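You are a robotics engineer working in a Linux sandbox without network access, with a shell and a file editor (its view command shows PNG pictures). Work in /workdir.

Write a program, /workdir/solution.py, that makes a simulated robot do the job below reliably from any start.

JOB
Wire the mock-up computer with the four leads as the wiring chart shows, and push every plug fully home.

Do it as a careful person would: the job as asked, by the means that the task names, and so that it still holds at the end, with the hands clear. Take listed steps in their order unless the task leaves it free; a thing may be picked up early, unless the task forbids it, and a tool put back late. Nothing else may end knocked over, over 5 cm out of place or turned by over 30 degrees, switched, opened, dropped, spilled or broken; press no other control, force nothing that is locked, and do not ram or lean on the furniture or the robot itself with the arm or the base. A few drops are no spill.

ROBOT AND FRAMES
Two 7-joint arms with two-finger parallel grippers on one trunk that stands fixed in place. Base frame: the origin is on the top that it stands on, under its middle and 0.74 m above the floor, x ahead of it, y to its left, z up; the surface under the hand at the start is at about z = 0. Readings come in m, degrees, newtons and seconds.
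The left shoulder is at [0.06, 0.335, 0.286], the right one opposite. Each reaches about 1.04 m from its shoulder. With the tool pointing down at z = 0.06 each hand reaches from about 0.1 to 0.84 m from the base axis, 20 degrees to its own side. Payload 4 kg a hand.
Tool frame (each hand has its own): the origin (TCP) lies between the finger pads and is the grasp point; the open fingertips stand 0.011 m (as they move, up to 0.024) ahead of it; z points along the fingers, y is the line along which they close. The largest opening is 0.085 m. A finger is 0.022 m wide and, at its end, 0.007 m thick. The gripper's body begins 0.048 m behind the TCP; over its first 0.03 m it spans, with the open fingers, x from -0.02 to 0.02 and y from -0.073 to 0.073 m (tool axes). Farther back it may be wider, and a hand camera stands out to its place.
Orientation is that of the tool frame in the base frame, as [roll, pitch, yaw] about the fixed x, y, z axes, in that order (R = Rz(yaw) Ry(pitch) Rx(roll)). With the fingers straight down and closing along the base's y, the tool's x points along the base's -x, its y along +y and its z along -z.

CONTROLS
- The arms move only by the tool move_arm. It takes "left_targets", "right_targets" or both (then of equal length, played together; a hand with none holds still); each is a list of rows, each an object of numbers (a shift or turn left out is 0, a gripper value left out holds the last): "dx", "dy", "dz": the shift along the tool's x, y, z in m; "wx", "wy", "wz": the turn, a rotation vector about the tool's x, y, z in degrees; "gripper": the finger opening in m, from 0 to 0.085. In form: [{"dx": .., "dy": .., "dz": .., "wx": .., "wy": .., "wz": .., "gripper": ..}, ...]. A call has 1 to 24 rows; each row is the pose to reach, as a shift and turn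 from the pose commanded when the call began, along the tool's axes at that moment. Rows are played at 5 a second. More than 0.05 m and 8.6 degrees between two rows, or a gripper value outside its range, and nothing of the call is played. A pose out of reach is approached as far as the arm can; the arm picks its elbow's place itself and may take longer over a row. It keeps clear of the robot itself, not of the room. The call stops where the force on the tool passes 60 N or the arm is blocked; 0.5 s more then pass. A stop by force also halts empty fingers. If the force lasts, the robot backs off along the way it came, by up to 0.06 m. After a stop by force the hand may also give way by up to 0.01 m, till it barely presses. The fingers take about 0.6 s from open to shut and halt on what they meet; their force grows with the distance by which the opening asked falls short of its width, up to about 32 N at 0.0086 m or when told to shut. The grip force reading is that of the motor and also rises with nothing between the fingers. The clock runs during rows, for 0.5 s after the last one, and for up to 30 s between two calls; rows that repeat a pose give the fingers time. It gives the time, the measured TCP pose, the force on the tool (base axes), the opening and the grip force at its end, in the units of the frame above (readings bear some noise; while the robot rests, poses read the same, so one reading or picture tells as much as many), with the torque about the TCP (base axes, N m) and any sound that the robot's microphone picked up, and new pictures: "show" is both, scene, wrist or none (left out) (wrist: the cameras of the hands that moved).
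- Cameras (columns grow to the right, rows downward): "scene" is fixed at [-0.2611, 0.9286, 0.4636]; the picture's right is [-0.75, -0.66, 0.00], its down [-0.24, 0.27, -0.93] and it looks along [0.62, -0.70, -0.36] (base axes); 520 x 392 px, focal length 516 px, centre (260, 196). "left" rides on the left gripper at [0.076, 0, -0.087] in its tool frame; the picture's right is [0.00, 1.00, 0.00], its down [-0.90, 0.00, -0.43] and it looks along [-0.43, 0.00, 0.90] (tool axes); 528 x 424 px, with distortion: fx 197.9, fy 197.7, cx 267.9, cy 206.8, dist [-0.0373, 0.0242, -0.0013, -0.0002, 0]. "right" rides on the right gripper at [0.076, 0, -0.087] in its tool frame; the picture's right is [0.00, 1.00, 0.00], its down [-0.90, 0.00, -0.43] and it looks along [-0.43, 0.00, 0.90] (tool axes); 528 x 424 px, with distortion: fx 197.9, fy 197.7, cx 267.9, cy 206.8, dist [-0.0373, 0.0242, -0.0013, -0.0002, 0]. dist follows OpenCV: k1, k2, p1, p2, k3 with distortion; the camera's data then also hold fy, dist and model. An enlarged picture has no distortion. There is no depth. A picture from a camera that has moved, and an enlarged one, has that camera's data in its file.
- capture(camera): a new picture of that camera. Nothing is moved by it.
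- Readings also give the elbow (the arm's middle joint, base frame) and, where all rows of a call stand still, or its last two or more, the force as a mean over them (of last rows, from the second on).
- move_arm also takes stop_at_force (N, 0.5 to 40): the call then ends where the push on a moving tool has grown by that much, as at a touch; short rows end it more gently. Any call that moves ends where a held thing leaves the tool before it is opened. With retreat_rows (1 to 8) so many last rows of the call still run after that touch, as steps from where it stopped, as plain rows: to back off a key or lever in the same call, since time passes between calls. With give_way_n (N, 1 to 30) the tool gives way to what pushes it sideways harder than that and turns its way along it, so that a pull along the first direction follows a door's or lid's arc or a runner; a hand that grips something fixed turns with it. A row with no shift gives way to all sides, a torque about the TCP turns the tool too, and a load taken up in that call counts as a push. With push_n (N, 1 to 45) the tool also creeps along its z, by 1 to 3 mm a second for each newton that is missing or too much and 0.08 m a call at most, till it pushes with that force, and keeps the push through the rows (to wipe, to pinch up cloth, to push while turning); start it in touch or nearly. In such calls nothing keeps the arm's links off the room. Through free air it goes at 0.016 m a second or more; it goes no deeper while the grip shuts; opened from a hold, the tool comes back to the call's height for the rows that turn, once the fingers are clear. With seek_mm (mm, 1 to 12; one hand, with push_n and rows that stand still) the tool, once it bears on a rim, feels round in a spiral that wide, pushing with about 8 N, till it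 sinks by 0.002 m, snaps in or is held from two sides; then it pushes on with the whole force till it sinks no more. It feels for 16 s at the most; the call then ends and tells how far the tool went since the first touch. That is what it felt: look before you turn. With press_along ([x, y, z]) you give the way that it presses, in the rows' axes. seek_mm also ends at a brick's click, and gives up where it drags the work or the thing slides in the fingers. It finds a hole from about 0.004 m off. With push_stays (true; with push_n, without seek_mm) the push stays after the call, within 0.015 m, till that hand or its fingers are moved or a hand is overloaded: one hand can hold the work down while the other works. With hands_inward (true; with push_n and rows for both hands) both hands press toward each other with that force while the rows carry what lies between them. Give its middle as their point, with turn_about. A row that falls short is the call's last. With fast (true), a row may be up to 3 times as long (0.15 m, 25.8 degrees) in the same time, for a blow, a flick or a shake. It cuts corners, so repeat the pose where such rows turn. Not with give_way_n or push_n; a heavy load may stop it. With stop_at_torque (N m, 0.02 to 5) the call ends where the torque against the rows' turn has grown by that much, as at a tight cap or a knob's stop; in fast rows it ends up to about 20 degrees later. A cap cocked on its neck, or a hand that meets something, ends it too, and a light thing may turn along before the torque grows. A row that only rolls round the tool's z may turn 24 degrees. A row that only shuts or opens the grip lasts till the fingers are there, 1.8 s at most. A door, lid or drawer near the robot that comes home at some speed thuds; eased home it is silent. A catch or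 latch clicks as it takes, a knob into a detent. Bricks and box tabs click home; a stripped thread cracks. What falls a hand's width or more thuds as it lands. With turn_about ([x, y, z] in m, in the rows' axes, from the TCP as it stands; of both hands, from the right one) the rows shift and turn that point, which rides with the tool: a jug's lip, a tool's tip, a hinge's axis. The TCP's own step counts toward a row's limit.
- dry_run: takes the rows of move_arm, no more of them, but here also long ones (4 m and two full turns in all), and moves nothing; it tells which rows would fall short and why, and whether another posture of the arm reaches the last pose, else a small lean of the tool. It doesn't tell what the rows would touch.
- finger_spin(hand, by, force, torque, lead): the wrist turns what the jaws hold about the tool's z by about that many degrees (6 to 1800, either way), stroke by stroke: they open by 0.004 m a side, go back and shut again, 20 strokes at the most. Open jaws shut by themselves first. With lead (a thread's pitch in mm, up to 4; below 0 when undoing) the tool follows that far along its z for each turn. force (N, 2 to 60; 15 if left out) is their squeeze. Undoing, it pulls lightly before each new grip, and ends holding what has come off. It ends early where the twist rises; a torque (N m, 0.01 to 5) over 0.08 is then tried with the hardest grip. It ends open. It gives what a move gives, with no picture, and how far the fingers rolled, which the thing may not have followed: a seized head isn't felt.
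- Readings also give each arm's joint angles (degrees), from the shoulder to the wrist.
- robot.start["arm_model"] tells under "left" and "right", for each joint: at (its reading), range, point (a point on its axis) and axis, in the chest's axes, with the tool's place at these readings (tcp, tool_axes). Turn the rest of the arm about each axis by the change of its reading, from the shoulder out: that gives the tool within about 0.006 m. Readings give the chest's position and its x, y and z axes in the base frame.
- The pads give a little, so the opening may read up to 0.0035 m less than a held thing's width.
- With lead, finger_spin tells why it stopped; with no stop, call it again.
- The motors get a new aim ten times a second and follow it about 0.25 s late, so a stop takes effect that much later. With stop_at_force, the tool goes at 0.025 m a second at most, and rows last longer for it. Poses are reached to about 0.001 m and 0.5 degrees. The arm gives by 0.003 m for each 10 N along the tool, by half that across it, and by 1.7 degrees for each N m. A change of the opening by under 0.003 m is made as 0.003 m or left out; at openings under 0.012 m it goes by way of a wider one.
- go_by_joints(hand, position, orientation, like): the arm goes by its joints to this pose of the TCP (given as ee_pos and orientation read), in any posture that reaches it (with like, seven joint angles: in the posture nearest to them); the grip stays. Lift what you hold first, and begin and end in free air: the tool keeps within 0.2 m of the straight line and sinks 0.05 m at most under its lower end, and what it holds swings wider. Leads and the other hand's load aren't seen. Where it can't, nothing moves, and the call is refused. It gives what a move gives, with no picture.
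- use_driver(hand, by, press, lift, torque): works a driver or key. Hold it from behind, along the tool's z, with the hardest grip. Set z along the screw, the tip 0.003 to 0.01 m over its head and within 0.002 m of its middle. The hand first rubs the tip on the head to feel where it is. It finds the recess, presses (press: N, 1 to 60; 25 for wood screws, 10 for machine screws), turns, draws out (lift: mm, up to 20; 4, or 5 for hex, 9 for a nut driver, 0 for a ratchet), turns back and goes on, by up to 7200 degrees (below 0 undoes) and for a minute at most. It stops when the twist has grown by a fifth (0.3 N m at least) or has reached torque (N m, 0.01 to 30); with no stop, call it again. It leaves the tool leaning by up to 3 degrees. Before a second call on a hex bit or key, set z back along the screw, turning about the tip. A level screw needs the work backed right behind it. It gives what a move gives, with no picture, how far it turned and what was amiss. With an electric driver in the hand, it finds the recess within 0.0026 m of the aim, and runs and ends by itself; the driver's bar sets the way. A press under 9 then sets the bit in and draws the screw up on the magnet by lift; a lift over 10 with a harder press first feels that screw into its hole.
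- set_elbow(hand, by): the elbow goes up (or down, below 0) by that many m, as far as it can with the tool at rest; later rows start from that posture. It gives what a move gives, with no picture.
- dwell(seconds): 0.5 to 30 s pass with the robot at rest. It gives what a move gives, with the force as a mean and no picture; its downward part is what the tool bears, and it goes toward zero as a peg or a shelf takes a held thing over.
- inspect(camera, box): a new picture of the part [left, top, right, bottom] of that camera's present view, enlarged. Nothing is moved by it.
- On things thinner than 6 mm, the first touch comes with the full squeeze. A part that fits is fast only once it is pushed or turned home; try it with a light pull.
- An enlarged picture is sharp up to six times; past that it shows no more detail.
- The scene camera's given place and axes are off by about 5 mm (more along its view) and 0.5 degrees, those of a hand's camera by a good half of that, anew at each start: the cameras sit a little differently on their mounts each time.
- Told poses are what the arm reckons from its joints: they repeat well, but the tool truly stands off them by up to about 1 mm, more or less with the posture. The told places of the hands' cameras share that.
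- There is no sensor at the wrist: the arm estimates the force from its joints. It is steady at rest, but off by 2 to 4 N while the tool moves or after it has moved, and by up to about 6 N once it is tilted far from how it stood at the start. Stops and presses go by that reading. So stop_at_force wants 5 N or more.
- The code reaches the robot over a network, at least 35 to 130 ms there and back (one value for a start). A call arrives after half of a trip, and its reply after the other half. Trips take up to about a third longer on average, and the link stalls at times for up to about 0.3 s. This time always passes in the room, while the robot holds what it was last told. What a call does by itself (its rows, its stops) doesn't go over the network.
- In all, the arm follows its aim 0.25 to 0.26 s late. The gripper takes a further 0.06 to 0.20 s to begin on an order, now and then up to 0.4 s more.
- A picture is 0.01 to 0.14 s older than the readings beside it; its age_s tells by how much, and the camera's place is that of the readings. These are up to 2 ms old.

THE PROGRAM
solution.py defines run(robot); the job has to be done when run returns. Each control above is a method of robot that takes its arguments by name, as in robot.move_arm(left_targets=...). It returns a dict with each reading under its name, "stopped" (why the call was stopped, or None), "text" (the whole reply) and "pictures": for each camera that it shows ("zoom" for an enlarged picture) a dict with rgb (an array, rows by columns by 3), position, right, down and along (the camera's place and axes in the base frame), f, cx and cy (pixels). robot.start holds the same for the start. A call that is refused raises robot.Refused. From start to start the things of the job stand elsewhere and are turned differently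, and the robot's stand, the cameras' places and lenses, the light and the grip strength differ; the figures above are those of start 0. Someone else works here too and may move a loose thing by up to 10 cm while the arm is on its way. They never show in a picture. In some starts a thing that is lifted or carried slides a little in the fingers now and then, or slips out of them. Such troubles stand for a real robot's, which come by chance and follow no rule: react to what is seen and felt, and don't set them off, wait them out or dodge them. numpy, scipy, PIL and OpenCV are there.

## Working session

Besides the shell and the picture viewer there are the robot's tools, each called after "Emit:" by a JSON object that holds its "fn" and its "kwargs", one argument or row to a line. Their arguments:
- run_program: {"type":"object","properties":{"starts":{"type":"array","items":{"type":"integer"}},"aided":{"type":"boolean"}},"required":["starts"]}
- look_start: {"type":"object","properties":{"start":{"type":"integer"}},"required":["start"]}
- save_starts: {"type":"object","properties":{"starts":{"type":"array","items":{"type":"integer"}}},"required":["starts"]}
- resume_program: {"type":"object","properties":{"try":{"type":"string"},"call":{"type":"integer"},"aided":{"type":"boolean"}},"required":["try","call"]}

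Start 0 reads:
time: 0.0
left_ee_pos: [0.3929, 0.4886, 0.378]
left_orientation: [180.0, 0.0, -180.0]
left_ft_force: [0.0, 0.0, 0.0]
left_wrist_torque: [0.0, 0.0, 0.0]
left_gripper_width: 0.0852
left_grasp_force: 0.0
left_joint angles: [-1.0, 7.5, 29.1, 86.1, -3.6, 87.4, -149.9]
left_elbow: [0.118, 0.3369, 0.7028]
right_ee_pos: [0.3684, 0.0739, 0.3462]
right_orientation: [-180.0, 0.0, 180.0]
right_ft_force: [0.0, 0.0, 0.0]
right_wrist_torque: [0.0, 0.0, 0.0]
right_gripper_width: 0.0852
right_grasp_force: 0.1
right_joint angles: [53.1, 27.4, 1.2, 63.3, -0.6, 89.3, 128.0]
right_elbow: [0.18, -0.178, 0.659]
chest position: [-0.0, 0.0, 0.2857]
chest axes: [[1.0, -0.0002, 0.0], [0.0002, 1.0, 0.0], [0.0, 0.0, 1.0]]
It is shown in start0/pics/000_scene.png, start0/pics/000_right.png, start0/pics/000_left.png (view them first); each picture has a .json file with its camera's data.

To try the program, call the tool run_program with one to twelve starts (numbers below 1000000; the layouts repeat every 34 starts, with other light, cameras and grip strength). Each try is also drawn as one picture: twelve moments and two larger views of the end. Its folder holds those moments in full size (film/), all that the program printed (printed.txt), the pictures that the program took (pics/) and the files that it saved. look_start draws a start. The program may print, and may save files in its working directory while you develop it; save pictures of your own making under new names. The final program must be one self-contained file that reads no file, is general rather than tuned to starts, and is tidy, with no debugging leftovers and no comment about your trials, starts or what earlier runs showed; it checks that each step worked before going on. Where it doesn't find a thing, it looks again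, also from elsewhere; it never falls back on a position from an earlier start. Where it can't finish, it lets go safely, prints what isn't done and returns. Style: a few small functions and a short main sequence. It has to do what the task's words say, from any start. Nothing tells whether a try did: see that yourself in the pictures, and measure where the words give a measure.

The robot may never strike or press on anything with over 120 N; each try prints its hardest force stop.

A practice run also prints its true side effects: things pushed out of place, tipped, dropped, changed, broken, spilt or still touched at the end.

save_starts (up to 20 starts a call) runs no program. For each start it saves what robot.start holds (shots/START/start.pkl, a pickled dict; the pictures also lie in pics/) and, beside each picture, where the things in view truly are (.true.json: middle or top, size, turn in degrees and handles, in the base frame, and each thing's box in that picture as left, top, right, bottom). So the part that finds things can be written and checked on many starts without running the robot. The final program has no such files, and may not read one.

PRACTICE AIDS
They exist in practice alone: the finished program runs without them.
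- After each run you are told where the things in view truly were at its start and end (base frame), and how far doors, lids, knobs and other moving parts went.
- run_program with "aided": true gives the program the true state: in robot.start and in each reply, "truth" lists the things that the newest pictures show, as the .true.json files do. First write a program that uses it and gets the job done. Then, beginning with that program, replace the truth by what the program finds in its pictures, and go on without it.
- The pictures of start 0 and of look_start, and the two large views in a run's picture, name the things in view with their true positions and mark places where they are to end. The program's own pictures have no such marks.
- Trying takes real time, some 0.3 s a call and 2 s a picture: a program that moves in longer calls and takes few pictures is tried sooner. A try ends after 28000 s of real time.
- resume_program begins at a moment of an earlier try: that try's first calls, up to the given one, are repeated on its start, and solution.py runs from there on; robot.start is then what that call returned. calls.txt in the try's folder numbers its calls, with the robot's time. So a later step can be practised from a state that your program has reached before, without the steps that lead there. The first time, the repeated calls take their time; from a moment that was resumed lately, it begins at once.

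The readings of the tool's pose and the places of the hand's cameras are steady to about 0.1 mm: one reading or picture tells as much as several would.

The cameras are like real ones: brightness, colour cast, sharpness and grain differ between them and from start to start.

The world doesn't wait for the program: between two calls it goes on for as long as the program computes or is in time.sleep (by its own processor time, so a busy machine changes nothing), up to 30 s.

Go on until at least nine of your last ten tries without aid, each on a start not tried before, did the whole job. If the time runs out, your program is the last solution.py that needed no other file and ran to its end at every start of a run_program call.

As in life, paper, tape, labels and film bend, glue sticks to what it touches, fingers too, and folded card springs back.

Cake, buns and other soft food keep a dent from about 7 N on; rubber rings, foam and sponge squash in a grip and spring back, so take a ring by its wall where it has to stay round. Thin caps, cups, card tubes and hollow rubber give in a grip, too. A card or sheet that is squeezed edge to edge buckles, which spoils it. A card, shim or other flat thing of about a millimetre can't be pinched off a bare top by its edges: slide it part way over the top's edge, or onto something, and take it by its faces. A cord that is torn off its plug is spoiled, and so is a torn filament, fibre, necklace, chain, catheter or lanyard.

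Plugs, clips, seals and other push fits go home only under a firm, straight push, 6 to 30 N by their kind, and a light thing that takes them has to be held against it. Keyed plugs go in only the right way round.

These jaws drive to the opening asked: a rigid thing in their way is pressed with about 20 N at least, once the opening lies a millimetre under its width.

```bash
cd /workdir; ls -laR . | head -50; cat start0/pics/*.json; nproc; free -g; python3 -c "import cv2, scipy, numpy, sys; print(cv2.__version__, scipy.__version__, numpy.__version__, sys.version)"
```

```text
.:
total 16
drwxr-xr-x  4 agent agent 4096 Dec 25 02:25 .
drwxr-xr-x 22 root  root  4096 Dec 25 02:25 ..
drwxr-xr-x  2 agent agent 4096 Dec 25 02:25 pics
drwxr-xr-x  3 agent agent 4096 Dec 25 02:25 start0

./pics:
total 8
drwxr-xr-x 2 agent agent 4096 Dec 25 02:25 .
drwxr-xr-x 4 agent agent 4096 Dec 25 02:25 ..

./start0:
total 12
drwxr-xr-x 3 agent agent 4096 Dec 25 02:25 .
drwxr-xr-x 4 agent agent 4096 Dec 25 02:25 ..
drwxr-xr-x 2 agent agent 4096 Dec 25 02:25 pics

./start0/pics:
total 1056
drwxr-xr-x 2 agent agent   4096 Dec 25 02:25 .
drwxr-xr-x 3 agent agent   4096 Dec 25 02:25 ..
-rw-r--r-- 1 agent agent    274 Jan  1  1970 000_left.json
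-rw-r--r-- 1 agent agent 350117 Jan  1  1970 000_left.png
-rw-r--r-- 1 agent agent    273 Jan  1  1970 000_right.json
-rw-r--r-- 1 agent agent 331460 Jan  1  1970 000_right.png
-rw-r--r-- 1 agent agent    199 Jan  1  1970 000_scene.json
-rw-r--r-- 1 agent agent 375514 Jan  1  1970 000_scene.png
{"position": [0.316, 0.4882, 0.4641], "right": [0.0006, 1.0, -0.0009], "down": [0.902, -0.0001, 0.4316], "along": [0.4316, -0.0011, -0.902], "f": 197.9, "cx": 267.9, "cy": 206.8, "fy": 197.7, "dist": [-0.0373, 0.0242, -0.0013, -0.0002, 0], "model": "radial", "age_s": 0.028}{"position": [0.2925, 0.0743, 0.4335], "right": [-0.0004, 1.0, 0.0004], "down": [0.902, 0.0003, 0.4316], "along": [0.4316, 0.0005, -0.902], "f": 197.9, "cx": 267.9, "cy": 206.8, "fy": 197.7, "dist": [-0.0373, 0.0242, -0.0013, -0.0002, 0], "model": "radial", "age_s": 0.034}{"position": [-0.2611, 0.9286, 0.4636], "right": [-0.7486, -0.663, 0.0], "down": [-0.2402, 0.2712, -0.9321], "along": [0.6179, -0.6978, -0.3623], "f": 516.1, "cx": 260.0, "cy": 196.0, "age_s": 0.047}2
               total        used        free      shared  buff/cache   available
Mem:               3           0           3           0           0           3
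Swap:              0           0           0
4.12.0 1.16.1 2.3.5 3.13.15 (main, Aug  5 2026, 12:25:43) [GCC 15.3.0]
```

View /workdir/start0/pics/000_scene.png

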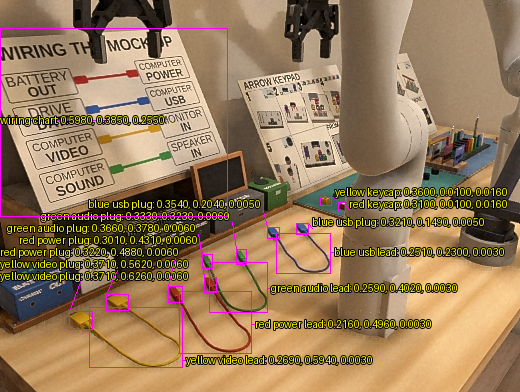

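View /workdir/start0/pics/000_right.png

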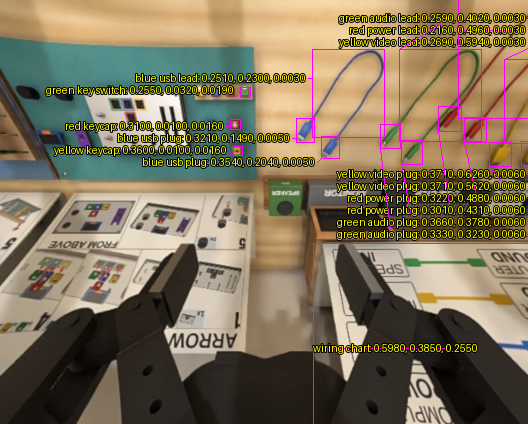

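View /workdir/start0/pics/000_left.png

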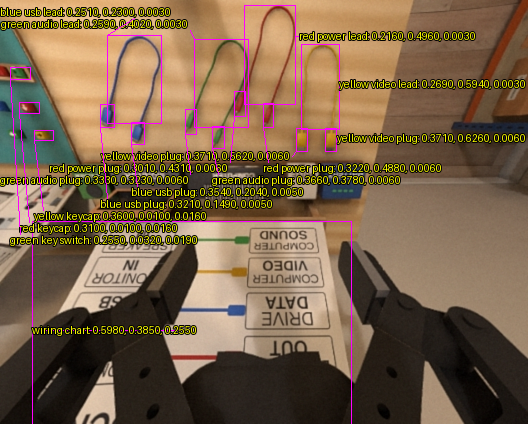

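Emit:
{"fn": "save_starts", "kwargs": {
  "starts": [0,1,2,3,4,5,6,7,8,9,10,11,12,13,14,15,16]
}}

```text
shots/0: start.pkl, pics/000_scene.true.json, pics/000_right.true.json, pics/000_left.true.json
shots/1: start.pkl, pics/000_scene.true.json, pics/000_right.true.json, pics/000_left.true.json
shots/2: start.pkl, pics/000_scene.true.json, pics/000_right.true.json, pics/000_left.true.json
shots/3: start.pkl, pics/000_scene.true.json, pics/000_right.true.json, pics/000_left.true.json
shots/4: start.pkl, pics/000_scene.true.json, pics/000_right.true.json, pics/000_left.true.json
shots/5: start.pkl, pics/000_scene.true.json, pics/000_right.true.json, pics/000_left.true.json
shots/6: start.pkl, pics/000_scene.true.json, pics/000_right.true.json, pics/000_left.true.json
shots/7: start.pkl, pics/000_scene.true.json, pics/000_right.true.json, pics/000_left.true.json
shots/8: start.pkl, pics/000_scene.true.json, pics/000_right.true.json, pics/000_left.true.json
shots/9: start.pkl, pics/000_scene.true.json, pics/000_right.true.json, pics/000_left.true.json
shots/10: start.pkl, pics/000_scene.true.json, pics/000_right.true.json, pics/000_left.true.json
shots/11: start.pkl, pics/000_scene.true.json, pics/000_right.true.json, pics/000_left.true.json
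shots/12: start.pkl, pics/000_scene.true.json, pics/000_right.true.json, pics/000_left.true.json
shots/13: start.pkl, pics/000_scene.true.json, pics/000_right.true.json, pics/000_left.true.json
shots/14: start.pkl, pics/000_scene.true.json, pics/000_right.true.json, pics/000_left.true.json
shots/15: start.pkl, pics/000_scene.true.json, pics/000_right.true.json, pics/000_left.true.json
shots/16: start.pkl, pics/000_scene.true.json, pics/000_right.true.json, pics/000_left.true.json
```

Emit:
{"fn": "look_start", "kwargs": {
  "start": 1
}}

```text
time: 0.0
left_ee_pos: [0.4149, 0.5814, 0.2759]
left_orientation: [180.0, 0.0, 180.0]
left_ft_force: [0.0, 0.0, 0.0]
left_wrist_torque: [0.0, 0.0, 0.0]
left_gripper_width: 0.0853
left_grasp_force: 0.0
left_joint angles: [-19.5, 19.2, 22.2, 90.0, -7.5, 72.2, -137.1]
left_elbow: [0.191, 0.383, 0.6818]
right_ee_pos: [0.3762, 0.0098, 0.3384]
right_orientation: [179.9, 0.0, -180.0]
right_ft_force: [0.0, 0.0, 0.0]
right_wrist_torque: [0.0, 0.0, 0.0]
right_gripper_width: 0.0853
right_grasp_force: 0.2
right_joint angles: [46.9, 21.0, 0.0, 74.6, 0.0, 84.4, 133.1]
right_elbow: [0.167, -0.223, 0.6788]
chest position: [-0.0001, -0.0, 0.2858]
chest axes: [[1.0, -0.0002, 0.0], [0.0002, 1.0, 0.0], [0.0, 0.0, 1.0]]
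pictures: runs/002_start1/pics/000_scene.png, runs/002_start1/pics/000_right.png, runs/002_start1/pics/000_left.png
```

```bash
cd /workdir; ls -R shots/0 runs; cat shots/0/pics/*.true.json; python3 -c "
import pickle
s=pickle.load(open('shots/0/start.pkl','rb'))
for k,v in s.items():
    if k=='pictures':
        for c,p in v.items(): print(c,{a:(b if a!='rgb' else b.shape) for a,b in p.items()})
    else: print(k,':',v)
"
```

```text
runs:
002_start1

runs/002_start1:
pics

runs/002_start1/pics:
000_left.json
000_left.png
000_right.json
000_right.png
000_scene.json
000_scene.png

shots/0:
pics
start.pkl

shots/0/pics:
000_left.json
000_left.png
000_left.true.json
000_right.json
000_right.png
000_right.true.json
000_scene.json
000_scene.png
000_scene.true.json
{"time_s": 0.0, "things": [{"name": "yellow video lead", "centre": [0.269, 0.594, 0.003], "corners": [[0.348, 0.562, 0.006], [0.348, 0.626, 0.006], [0.21, 0.612, 0.002], [0.211, 0.571, 0.002]], "top_z": 0.006, "box": [301, 44, 339, 129]}, {"name": "yellow video plug", "centre": [0.371, 0.626, 0.006], "size": [0.021, 0.011, 0.048], "yaw": -90.0, "tilt": 90, "foot_top_z": [0.0, 0.011], "box": [325, 128, 336, 151]}, {"name": "yellow video plug", "centre": [0.371, 0.562, 0.006], "size": [0.021, 0.011, 0.048], "yaw": -90.0, "tilt": 90, "foot_top_z": [0.0, 0.011], "box": [296, 128, 307, 151]}, {"name": "red power lead", "centre": [0.216, 0.496, 0.003], "corners": [[0.3, 0.496, 0.006], [0.167, 0.533, 0.002], [0.151, 0.499, 0.002], [0.28, 0.441, 0.006]], "top_z": 0.006, "box": [244, 5, 295, 104]}, {"name": "red power plug", "centre": [0.322, 0.488, 0.006], "size": [0.012, 0.012, 0.048], "yaw": -110.0, "tilt": 90, "foot_top_z": [0.0, 0.012], "box": [263, 103, 273, 127]}, {"name": "red power plug", "centre": [0.301, 0.431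, 0.006], "size": [0.012, 0.012, 0.048], "yaw": -116.0, "tilt": 90, "foot_top_z": [0.0, 0.012], "box": [234, 91, 245, 116]}, {"name": "green audio lead", "centre": [0.259, 0.402, 0.003], "corners": [[0.343, 0.39, 0.006], [0.217, 0.447, 0.002], [0.197, 0.411, 0.002], [0.311, 0.335, 0.006]], "top_z": 0.006, "box": [194, 39, 248, 127]}, {"name": "green audio plug", "centre": [0.366, 0.378, 0.006], "size": [0.011, 0.011, 0.053], "yaw": -120.0, "tilt": 90, "foot_top_z": [0.0, 0.011], "box": [212, 126, 224, 148]}, {"name": "green audio plug", "centre": [0.333, 0.323, 0.006], "size": [0.011, 0.011, 0.053], "yaw": -120.0, "tilt": 90, "foot_top_z": [0.0, 0.011], "box": [185, 109, 196, 134]}, {"name": "blue usb lead", "centre": [0.251, 0.23, 0.003], "corners": [[0.335, 0.216, 0.005], [0.213, 0.281, 0.002], [0.192, 0.245, 0.002], [0.301, 0.161, 0.005]], "top_z": 0.005, "box": [107, 35, 161, 123]}, {"name": "blue usb plug", "centre": [0.354, 0.204, 0.005], "size": [0.017, 0.01, 0.048], "yaw": -121.0, "tilt": 90, "foot_top_z": [0.0, 0.01], "box": [131, 122, 144, 144]}, {"name": "blue usb plug", "centre": [0.321, 0.149, 0.005], "size": [0.017, 0.01, 0.048], "yaw": -121.0, "tilt": 90, "foot_top_z": [0.0, 0.01], "box": [100, 104, 114, 127]}, {"name": "wiring chart", "centre": [0.598, 0.385, 0.255], "size": [0.42, 0.178, 0.265], "yaw": -90.0, "tilt": 0, "foot_top_z": [0.122, 0.387], "box": [32, 221, 351, 440]}, {"name": "yellow keycap", "centre": [0.36, 0.01, 0.016], "size": [0.018, 0.018, 0.012], "yaw": -90.0, "tilt": 0, "foot_top_z": [0.01, 0.022], "box": [34, 130, 53, 140]}, {"name": "red keycap", "centre": [0.31, 0.01, 0.016], "size": [0.018, 0.018, 0.012], "yaw": -90.0, "tilt": 0, "foot_top_z": [0.01, 0.022], "box": [19, 102, 39, 113]}, {"name": "green key switch", "centre": [0.255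, 0.032, 0.019], "size": [0.016, 0.016, 0.019], "yaw": -90.0, "tilt": 0, "foot_top_z": [0.01, 0.029], "box": [10, 67, 30, 79]}]}{"time_s": 0.0, "things": [{"name": "yellow video lead", "centre": [0.269, 0.594, 0.003], "corners": [[0.348, 0.562, 0.006], [0.348, 0.626, 0.006], [0.21, 0.612, 0.002], [0.211, 0.571, 0.002]], "top_z": 0.006, "box": [504, 59, 558, 143]}, {"name": "yellow video plug", "centre": [0.371, 0.626, 0.006], "size": [0.021, 0.011, 0.048], "yaw": -90.0, "tilt": 90, "foot_top_z": [0.0, 0.011], "box": [521, 141, 548, 165]}, {"name": "yellow video plug", "centre": [0.371, 0.562, 0.006], "size": [0.021, 0.011, 0.048], "yaw": -90.0, "tilt": 90, "foot_top_z": [0.0, 0.011], "box": [489, 142, 511, 166]}, {"name": "red power lead", "centre": [0.216, 0.496, 0.003], "corners": [[0.3, 0.496, 0.006], [0.167, 0.533, 0.002], [0.151, 0.499, 0.002], [0.28, 0.441, 0.006]], "top_z": 0.006, "box": [458, -3, 569, 118]}, {"name": "red power plug", "centre": [0.322, 0.488, 0.006], "size": [0.012, 0.012, 0.048], "yaw": -110.0, "tilt": 90, "foot_top_z": [0.0, 0.012], "box": [464, 117, 486, 142]}, {"name": "red power plug", "centre": [0.301, 0.431, 0.006], "size": [0.012, 0.012, 0.048], "yaw": -116.0, "tilt": 90, "foot_top_z": [0.0, 0.012], "box": [438, 106, 461, 131]}, {"name": "green audio lead", "centre": [0.259, 0.402, 0.003], "corners": [[0.343, 0.39, 0.006], [0.217, 0.447, 0.002], [0.197, 0.411, 0.002], [0.311, 0.335, 0.006]], "top_z": 0.006, "box": [399, 49, 481, 141]}, {"name": "green audio plug", "centre": [0.366, 0.378, 0.006], "size": [0.011, 0.011, 0.053], "yaw": -120.0, "tilt": 90, "foot_top_z": [0.0, 0.011], "box": [401, 140, 422, 164]}, {"name": "green audio plug", "centre": [0.333, 0.323, 0.006], "size": [0.011, 0.011, 0.053], "yaw": -120.0, "tilt": 90, "foot_top_z":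 [0.0, 0.011], "box": [380, 124, 400, 148]}, {"name": "blue usb lead", "centre": [0.251, 0.23, 0.003], "corners": [[0.335, 0.216, 0.005], [0.213, 0.281, 0.002], [0.192, 0.245, 0.002], [0.301, 0.161, 0.005]], "top_z": 0.005, "box": [312, 49, 384, 137]}, {"name": "blue usb plug", "centre": [0.354, 0.204, 0.005], "size": [0.017, 0.01, 0.048], "yaw": -121.0, "tilt": 90, "foot_top_z": [0.0, 0.01], "box": [321, 136, 339, 158]}, {"name": "blue usb plug", "centre": [0.321, 0.149, 0.005], "size": [0.017, 0.01, 0.048], "yaw": -121.0, "tilt": 90, "foot_top_z": [0.0, 0.01], "box": [296, 118, 314, 142]}, {"name": "wiring chart", "centre": [0.598, 0.385, 0.255], "size": [0.42, 0.178, 0.265], "yaw": -90.0, "tilt": 0, "foot_top_z": [0.122, 0.387], "box": [313, 243, 577, 455]}, {"name": "yellow keycap", "centre": [0.36, 0.01, 0.016], "size": [0.018, 0.018, 0.012], "yaw": -90.0, "tilt": 0, "foot_top_z": [0.01, 0.022], "box": [233, 146, 242, 155]}, {"name": "red keycap", "centre": [0.31, 0.01, 0.016], "size": [0.018, 0.018, 0.012], "yaw": -90.0, "tilt": 0, "foot_top_z": [0.01, 0.022], "box": [230, 119, 240, 129]}, {"name": "green key switch", "centre": [0.255, 0.032, 0.019], "size": [0.016, 0.016, 0.019], "yaw": -90.0, "tilt": 0, "foot_top_z": [0.01, 0.029], "box": [240, 87, 250, 97]}]}{"time_s": 0.0, "things": [{"name": "yellow video lead", "centre": [0.269, 0.594, 0.003], "corners": [[0.348, 0.562, 0.006], [0.348, 0.626, 0.006], [0.21, 0.612, 0.002], [0.211, 0.571, 0.002]], "top_z": 0.006, "box": [89, 307, 182, 367]}, {"name": "yellow video plug", "centre": [0.371, 0.626, 0.006], "size": [0.021, 0.011, 0.048], "yaw": -90.0, "tilt": 90, "foot_top_z": [0.0, 0.011], "box": [69, 311, 92, 329]}, {"name": "yellow video plug", "centre": [0.371, 0.562, 0.006], "size": [0.021, 0.011, 0.048], "yaw":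 -90.0, "tilt": 90, "foot_top_z": [0.0, 0.011], "box": [106, 294, 128, 310]}, {"name": "red power lead", "centre": [0.216, 0.496, 0.003], "corners": [[0.3, 0.496, 0.006], [0.167, 0.533, 0.002], [0.151, 0.499, 0.002], [0.28, 0.441, 0.006]], "top_z": 0.006, "box": [179, 291, 251, 353]}, {"name": "red power plug", "centre": [0.322, 0.488, 0.006], "size": [0.012, 0.012, 0.048], "yaw": -110.0, "tilt": 90, "foot_top_z": [0.0, 0.012], "box": [168, 286, 182, 302]}, {"name": "red power plug", "centre": [0.301, 0.431, 0.006], "size": [0.012, 0.012, 0.048], "yaw": -116.0, "tilt": 90, "foot_top_z": [0.0, 0.012], "box": [204, 277, 216, 292]}, {"name": "green audio lead", "centre": [0.259, 0.402, 0.003], "corners": [[0.343, 0.39, 0.006], [0.217, 0.447, 0.002], [0.197, 0.411, 0.002], [0.311, 0.335, 0.006]], "top_z": 0.006, "box": [209, 262, 267, 312]}, {"name": "green audio plug", "centre": [0.366, 0.378, 0.006], "size": [0.011, 0.011, 0.053], "yaw": -120.0, "tilt": 90, "foot_top_z": [0.0, 0.011], "box": [202, 254, 212, 268]}, {"name": "green audio plug", "centre": [0.333, 0.323, 0.006], "size": [0.011, 0.011, 0.053], "yaw": -120.0, "tilt": 90, "foot_top_z": [0.0, 0.011], "box": [236, 249, 246, 264]}, {"name": "blue usb lead", "centre": [0.251, 0.23, 0.003], "corners": [[0.335, 0.216, 0.005], [0.213, 0.281, 0.002], [0.192, 0.245, 0.002], [0.301, 0.161, 0.005]], "top_z": 0.005, "box": [276, 233, 330, 273]}, {"name": "blue usb plug", "centre": [0.354, 0.204, 0.005], "size": [0.017, 0.01, 0.048], "yaw": -121.0, "tilt": 90, "foot_top_z": [0.0, 0.01], "box": [267, 227, 279, 238]}, {"name": "blue usb plug", "centre": [0.321, 0.149, 0.005], "size": [0.017, 0.01, 0.048], "yaw": -121.0, "tilt": 90, "foot_top_z": [0.0, 0.01], "box": [296, 223, 308, 234]}, {"name": "wiring chart", "centre": [0.598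, 0.385, 0.255], "size": [0.42, 0.178, 0.265], "yaw": -90.0, "tilt": 0, "foot_top_z": [0.122, 0.387], "box": [0, 28, 227, 216]}, {"name": "yellow keycap", "centre": [0.36, 0.01, 0.016], "size": [0.018, 0.018, 0.012], "yaw": -90.0, "tilt": 0, "foot_top_z": [0.01, 0.022], "box": [320, 197, 331, 205]}, {"name": "red keycap", "centre": [0.31, 0.01, 0.016], "size": [0.018, 0.018, 0.012], "yaw": -90.0, "tilt": 0, "foot_top_z": [0.01, 0.022], "box": [338, 202, 345, 211]}, {"name": "green key switch", "centre": [0.255, 0.032, 0.019], "size": [0.016, 0.016, 0.019], "yaw": -90.0, "tilt": 0, "foot_top_z": [0.01, 0.029]}]}stopped : None
text : time: 0.0
left_ee_pos: [0.3929, 0.4886, 0.378]
left_orientation: [180.0, 0.0, -180.0]
left_ft_force: [0.0, 0.0, 0.0]
left_wrist_torque: [0.0, 0.0, 0.0]
left_gripper_width: 0.0852
left_grasp_force: 0.0
left_joint angles: [-1.0, 7.5, 29.1, 86.1, -3.6, 87.4, -149.9]
left_elbow: [0.118, 0.3369, 0.7028]
right_ee_pos: [0.3684, 0.0739, 0.3462]
right_orientation: [-180.0, 0.0, 180.0]
right_ft_force: [0.0, 0.0, 0.0]
right_wrist_torque: [0.0, 0.0, 0.0]
right_gripper_width: 0.0852
right_grasp_force: 0.1
right_joint angles: [53.1, 27.4, 1.2, 63.3, -0.6, 89.3, 128.0]
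right_elbow: [0.18, -0.178, 0.659]
chest position: [-0.0, 0.0, 0.2857]
chest axes: [[1.0, -0.0002, 0.0], [0.0002, 1.0, 0.0], [0.0, 0.0, 1.0]]
time : 0.0
left_ee_pos : [0.3929, 0.4886, 0.378]
left_orientation : [180.0, 0.0, -180.0]
left_ft_force : [0.0, 0.0, 0.0]
left_wrist_torque : [0.0, 0.0, 0.0]
left_gripper_width : 0.0852
left_grasp_force : 0.0
left_joint angles : [-1.0, 7.5, 29.1, 86.1, -3.6, 87.4, -149.9]
left_elbow : [0.118, 0.3369, 0.7028]
right_ee_pos : [0.3684, 0.0739, 0.3462]
right_orientation : [-180.0, 0.0, 180.0]
right_ft_force : [0.0, 0.0, 0.0]
right_wrist_torque : [0.0, 0.0, 0.0]
right_gripper_width : 0.0852
right_grasp_force : 0.1
right_joint angles : [53.1, 27.4, 1.2, 63.3, -0.6, 89.3, 128.0]
right_elbow : [0.18, -0.178, 0.659]
chest position : [-0.0, 0.0, 0.2857]
chest axes : [[1.0, -0.0002, 0.0], [0.0002, 1.0, 0.0], [0.0, 0.0, 1.0]]
scene {'position': array([-0.2611,  0.9286,  0.4636]), 'right': array([-0.7486, -0.663 ,  0.    ]), 'down': array([-0.2402,  0.2712, -0.9321]), 'along': array([ 0.6179, -0.6978, -0.3623]), 'f': 516.1, 'cx': 260.0, 'cy': 196.0, 'age_s': 0.047, 'rgb': (392, 520, 3)}
right {'position': array([0.2925, 0.0743, 0.4335]), 'right': array([-4.e-04,  1.e+00,  4.e-04]), 'down': array([9.020e-01, 3.000e-04, 4.316e-01]), 'along': array([ 4.316e-01,  5.000e-04, -9.020e-01]), 'f': 197.9, 'cx': 267.9, 'cy': 206.8, 'fy': 197.7, 'dist': array([-0.0373,  0.0242, -0.0013, -0.0002,  0.    ]), 'model': 'radial', 'age_s': 0.034, 'rgb': (424, 528, 3)}
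left {'position': array([0.316 , 0.4882, 0.4641]), 'right': array([ 6.e-04,  1.e+00, -9.e-04]), 'down': array([ 9.020e-01, -1.000e-04,  4.316e-01]), 'along': array([ 0.4316, -0.0011, -0.902 ]), 'f': 197.9, 'cx': 267.9, 'cy': 206.8, 'fy': 197.7, 'dist': array([-0.0373,  0.0242, -0.0013, -0.0002,  0.    ]), 'model': 'radial', 'age_s': 0.028, 'rgb': (424, 528, 3)}
arm_model : {'left': {'at': [-0.99, 7.49, 29.12, 86.1, -3.64, 87.36, -149.92], 'range': [[-175.0, 175.0], [-126.0, 126.0], [-175.0, 175.0], [2.0, 145.0], [-175.0, 175.0], [-117.0, 117.0], [-175.0, 175.0]], 'point': [[0.06, 0.33, -0.1283], [0.0599, 0.3354, 0.0], [0.0872, 0.3422, 0.2086], [0.1178, 0.3372, 0.4168], [0.3012, 0.436, 0.4067], [0.3929, 0.4888, 0.4018], [0.3929, 0.4887, 0.2344]], 'axis': [[0.0, 0.0, -1.0], [-0.0172, 0.9999, 0.0], [0.1304, 0.0022, 0.9915], [-0.4974, 0.8652, 0.0635], [0.8645, 0.5004, -0.0463], [-0.501, 0.8655, 0.0001], [-0.0003, -0.0001, -1.0]], 'slides': [False, False, False, False, False, False, False], 'tcp': [0.3929, 0.4886, 0.0923], 'tool_axes': [[-1.0, 0.0002, 0.0003], [0.0002, 1.0, -0.0001], [-0.0003, -0.0001, -1.0]]}, 'right': {'at': [53.13, 27.39, 1.21, 63.3, -0.58, 89.29, 128.0], 'range': [[-175.0, 175.0], [-126.0, 126.0], [-175.0, 175.0], [2.0, 145.0], [-175.0, 175.0], [-117.0, 117.0], [-175.0, 175.0]], 'point': [[0.06, -0.33, -0.1283], [0.0643, -0.3332, 0.0], [0.1275, -0.2596, 0.1868], [0.1805, -0.1783, 0.3736], [0.3037, -0.01, 0.371], [0.3687, 0.0736, 0.3698], [0.3685, 0.0738, 0.2023]], 'axis': [[0.0, 0.0, 1.0], [-0.8, 0.6, 0.0], [-0.276, -0.368, -0.8879], [-0.7886, 0.6149, -0.0097], [-0.6149, -0.7885, 0.0119], [-0.7885, 0.615, 0.0005], [0.0001, -0.0007, 1.0]], 'slides': [False, False, False, False, False, False, False], 'tcp': [0.3685, 0.0739, 0.0603], 'tool_axes': [[-1.0, -0.0008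, 0.0001], [-0.0008, 1.0, 0.0007], [-0.0001, 0.0007, -1.0]]}}
```

View /workdir/runs/002_start1/pics/000_scene.png

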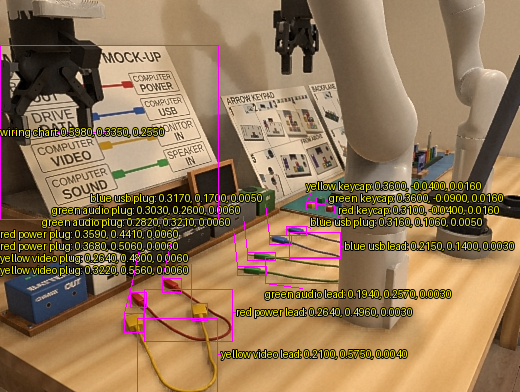

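```bash
cd /workdir; mkdir -p v; cat > tools_view.py <<'E'
import pickle, cv2, numpy as np, sys
def load(s): return pickle.load(open(f'/workdir/shots/{s}/start.pkl','rb'))
def save(name, rgb): cv2.imwrite(f'/workdir/v/{name}.png', cv2.cvtColor(np.ascontiguousarray(rgb), cv2.COLOR_RGB2BGR))
def up(a,k): return cv2.resize(a,None,fx=k,fy=k,interpolation=cv2.INTER_CUBIC)
def grid(ims,n):
    h=max(i.shape[0] for i in ims); w=max(i.shape[1] for i in ims)
    rows=(len(ims)+n-1)//n
    out=np.zeros((rows*h,n*w,3),np.uint8)
    for k,i in enumerate(ims):
        out[k//n*h:k//n*h+i.shape[0],k%n*w:k%n*w+i.shape[1]]=i
    return out
E
python3 -c "
from tools_view import *
s=load(0)
save('a',up(s['pictures']['scene']['rgb'],3))
save('b',grid([load(i)['pictures']['scene']['rgb'] for i in range(1,13)],3))
save('c',grid([load(i)['pictures']['left']['rgb'][::-1,::-1] for i in range(1,13)],3))
"
```

```text
(no output)
```

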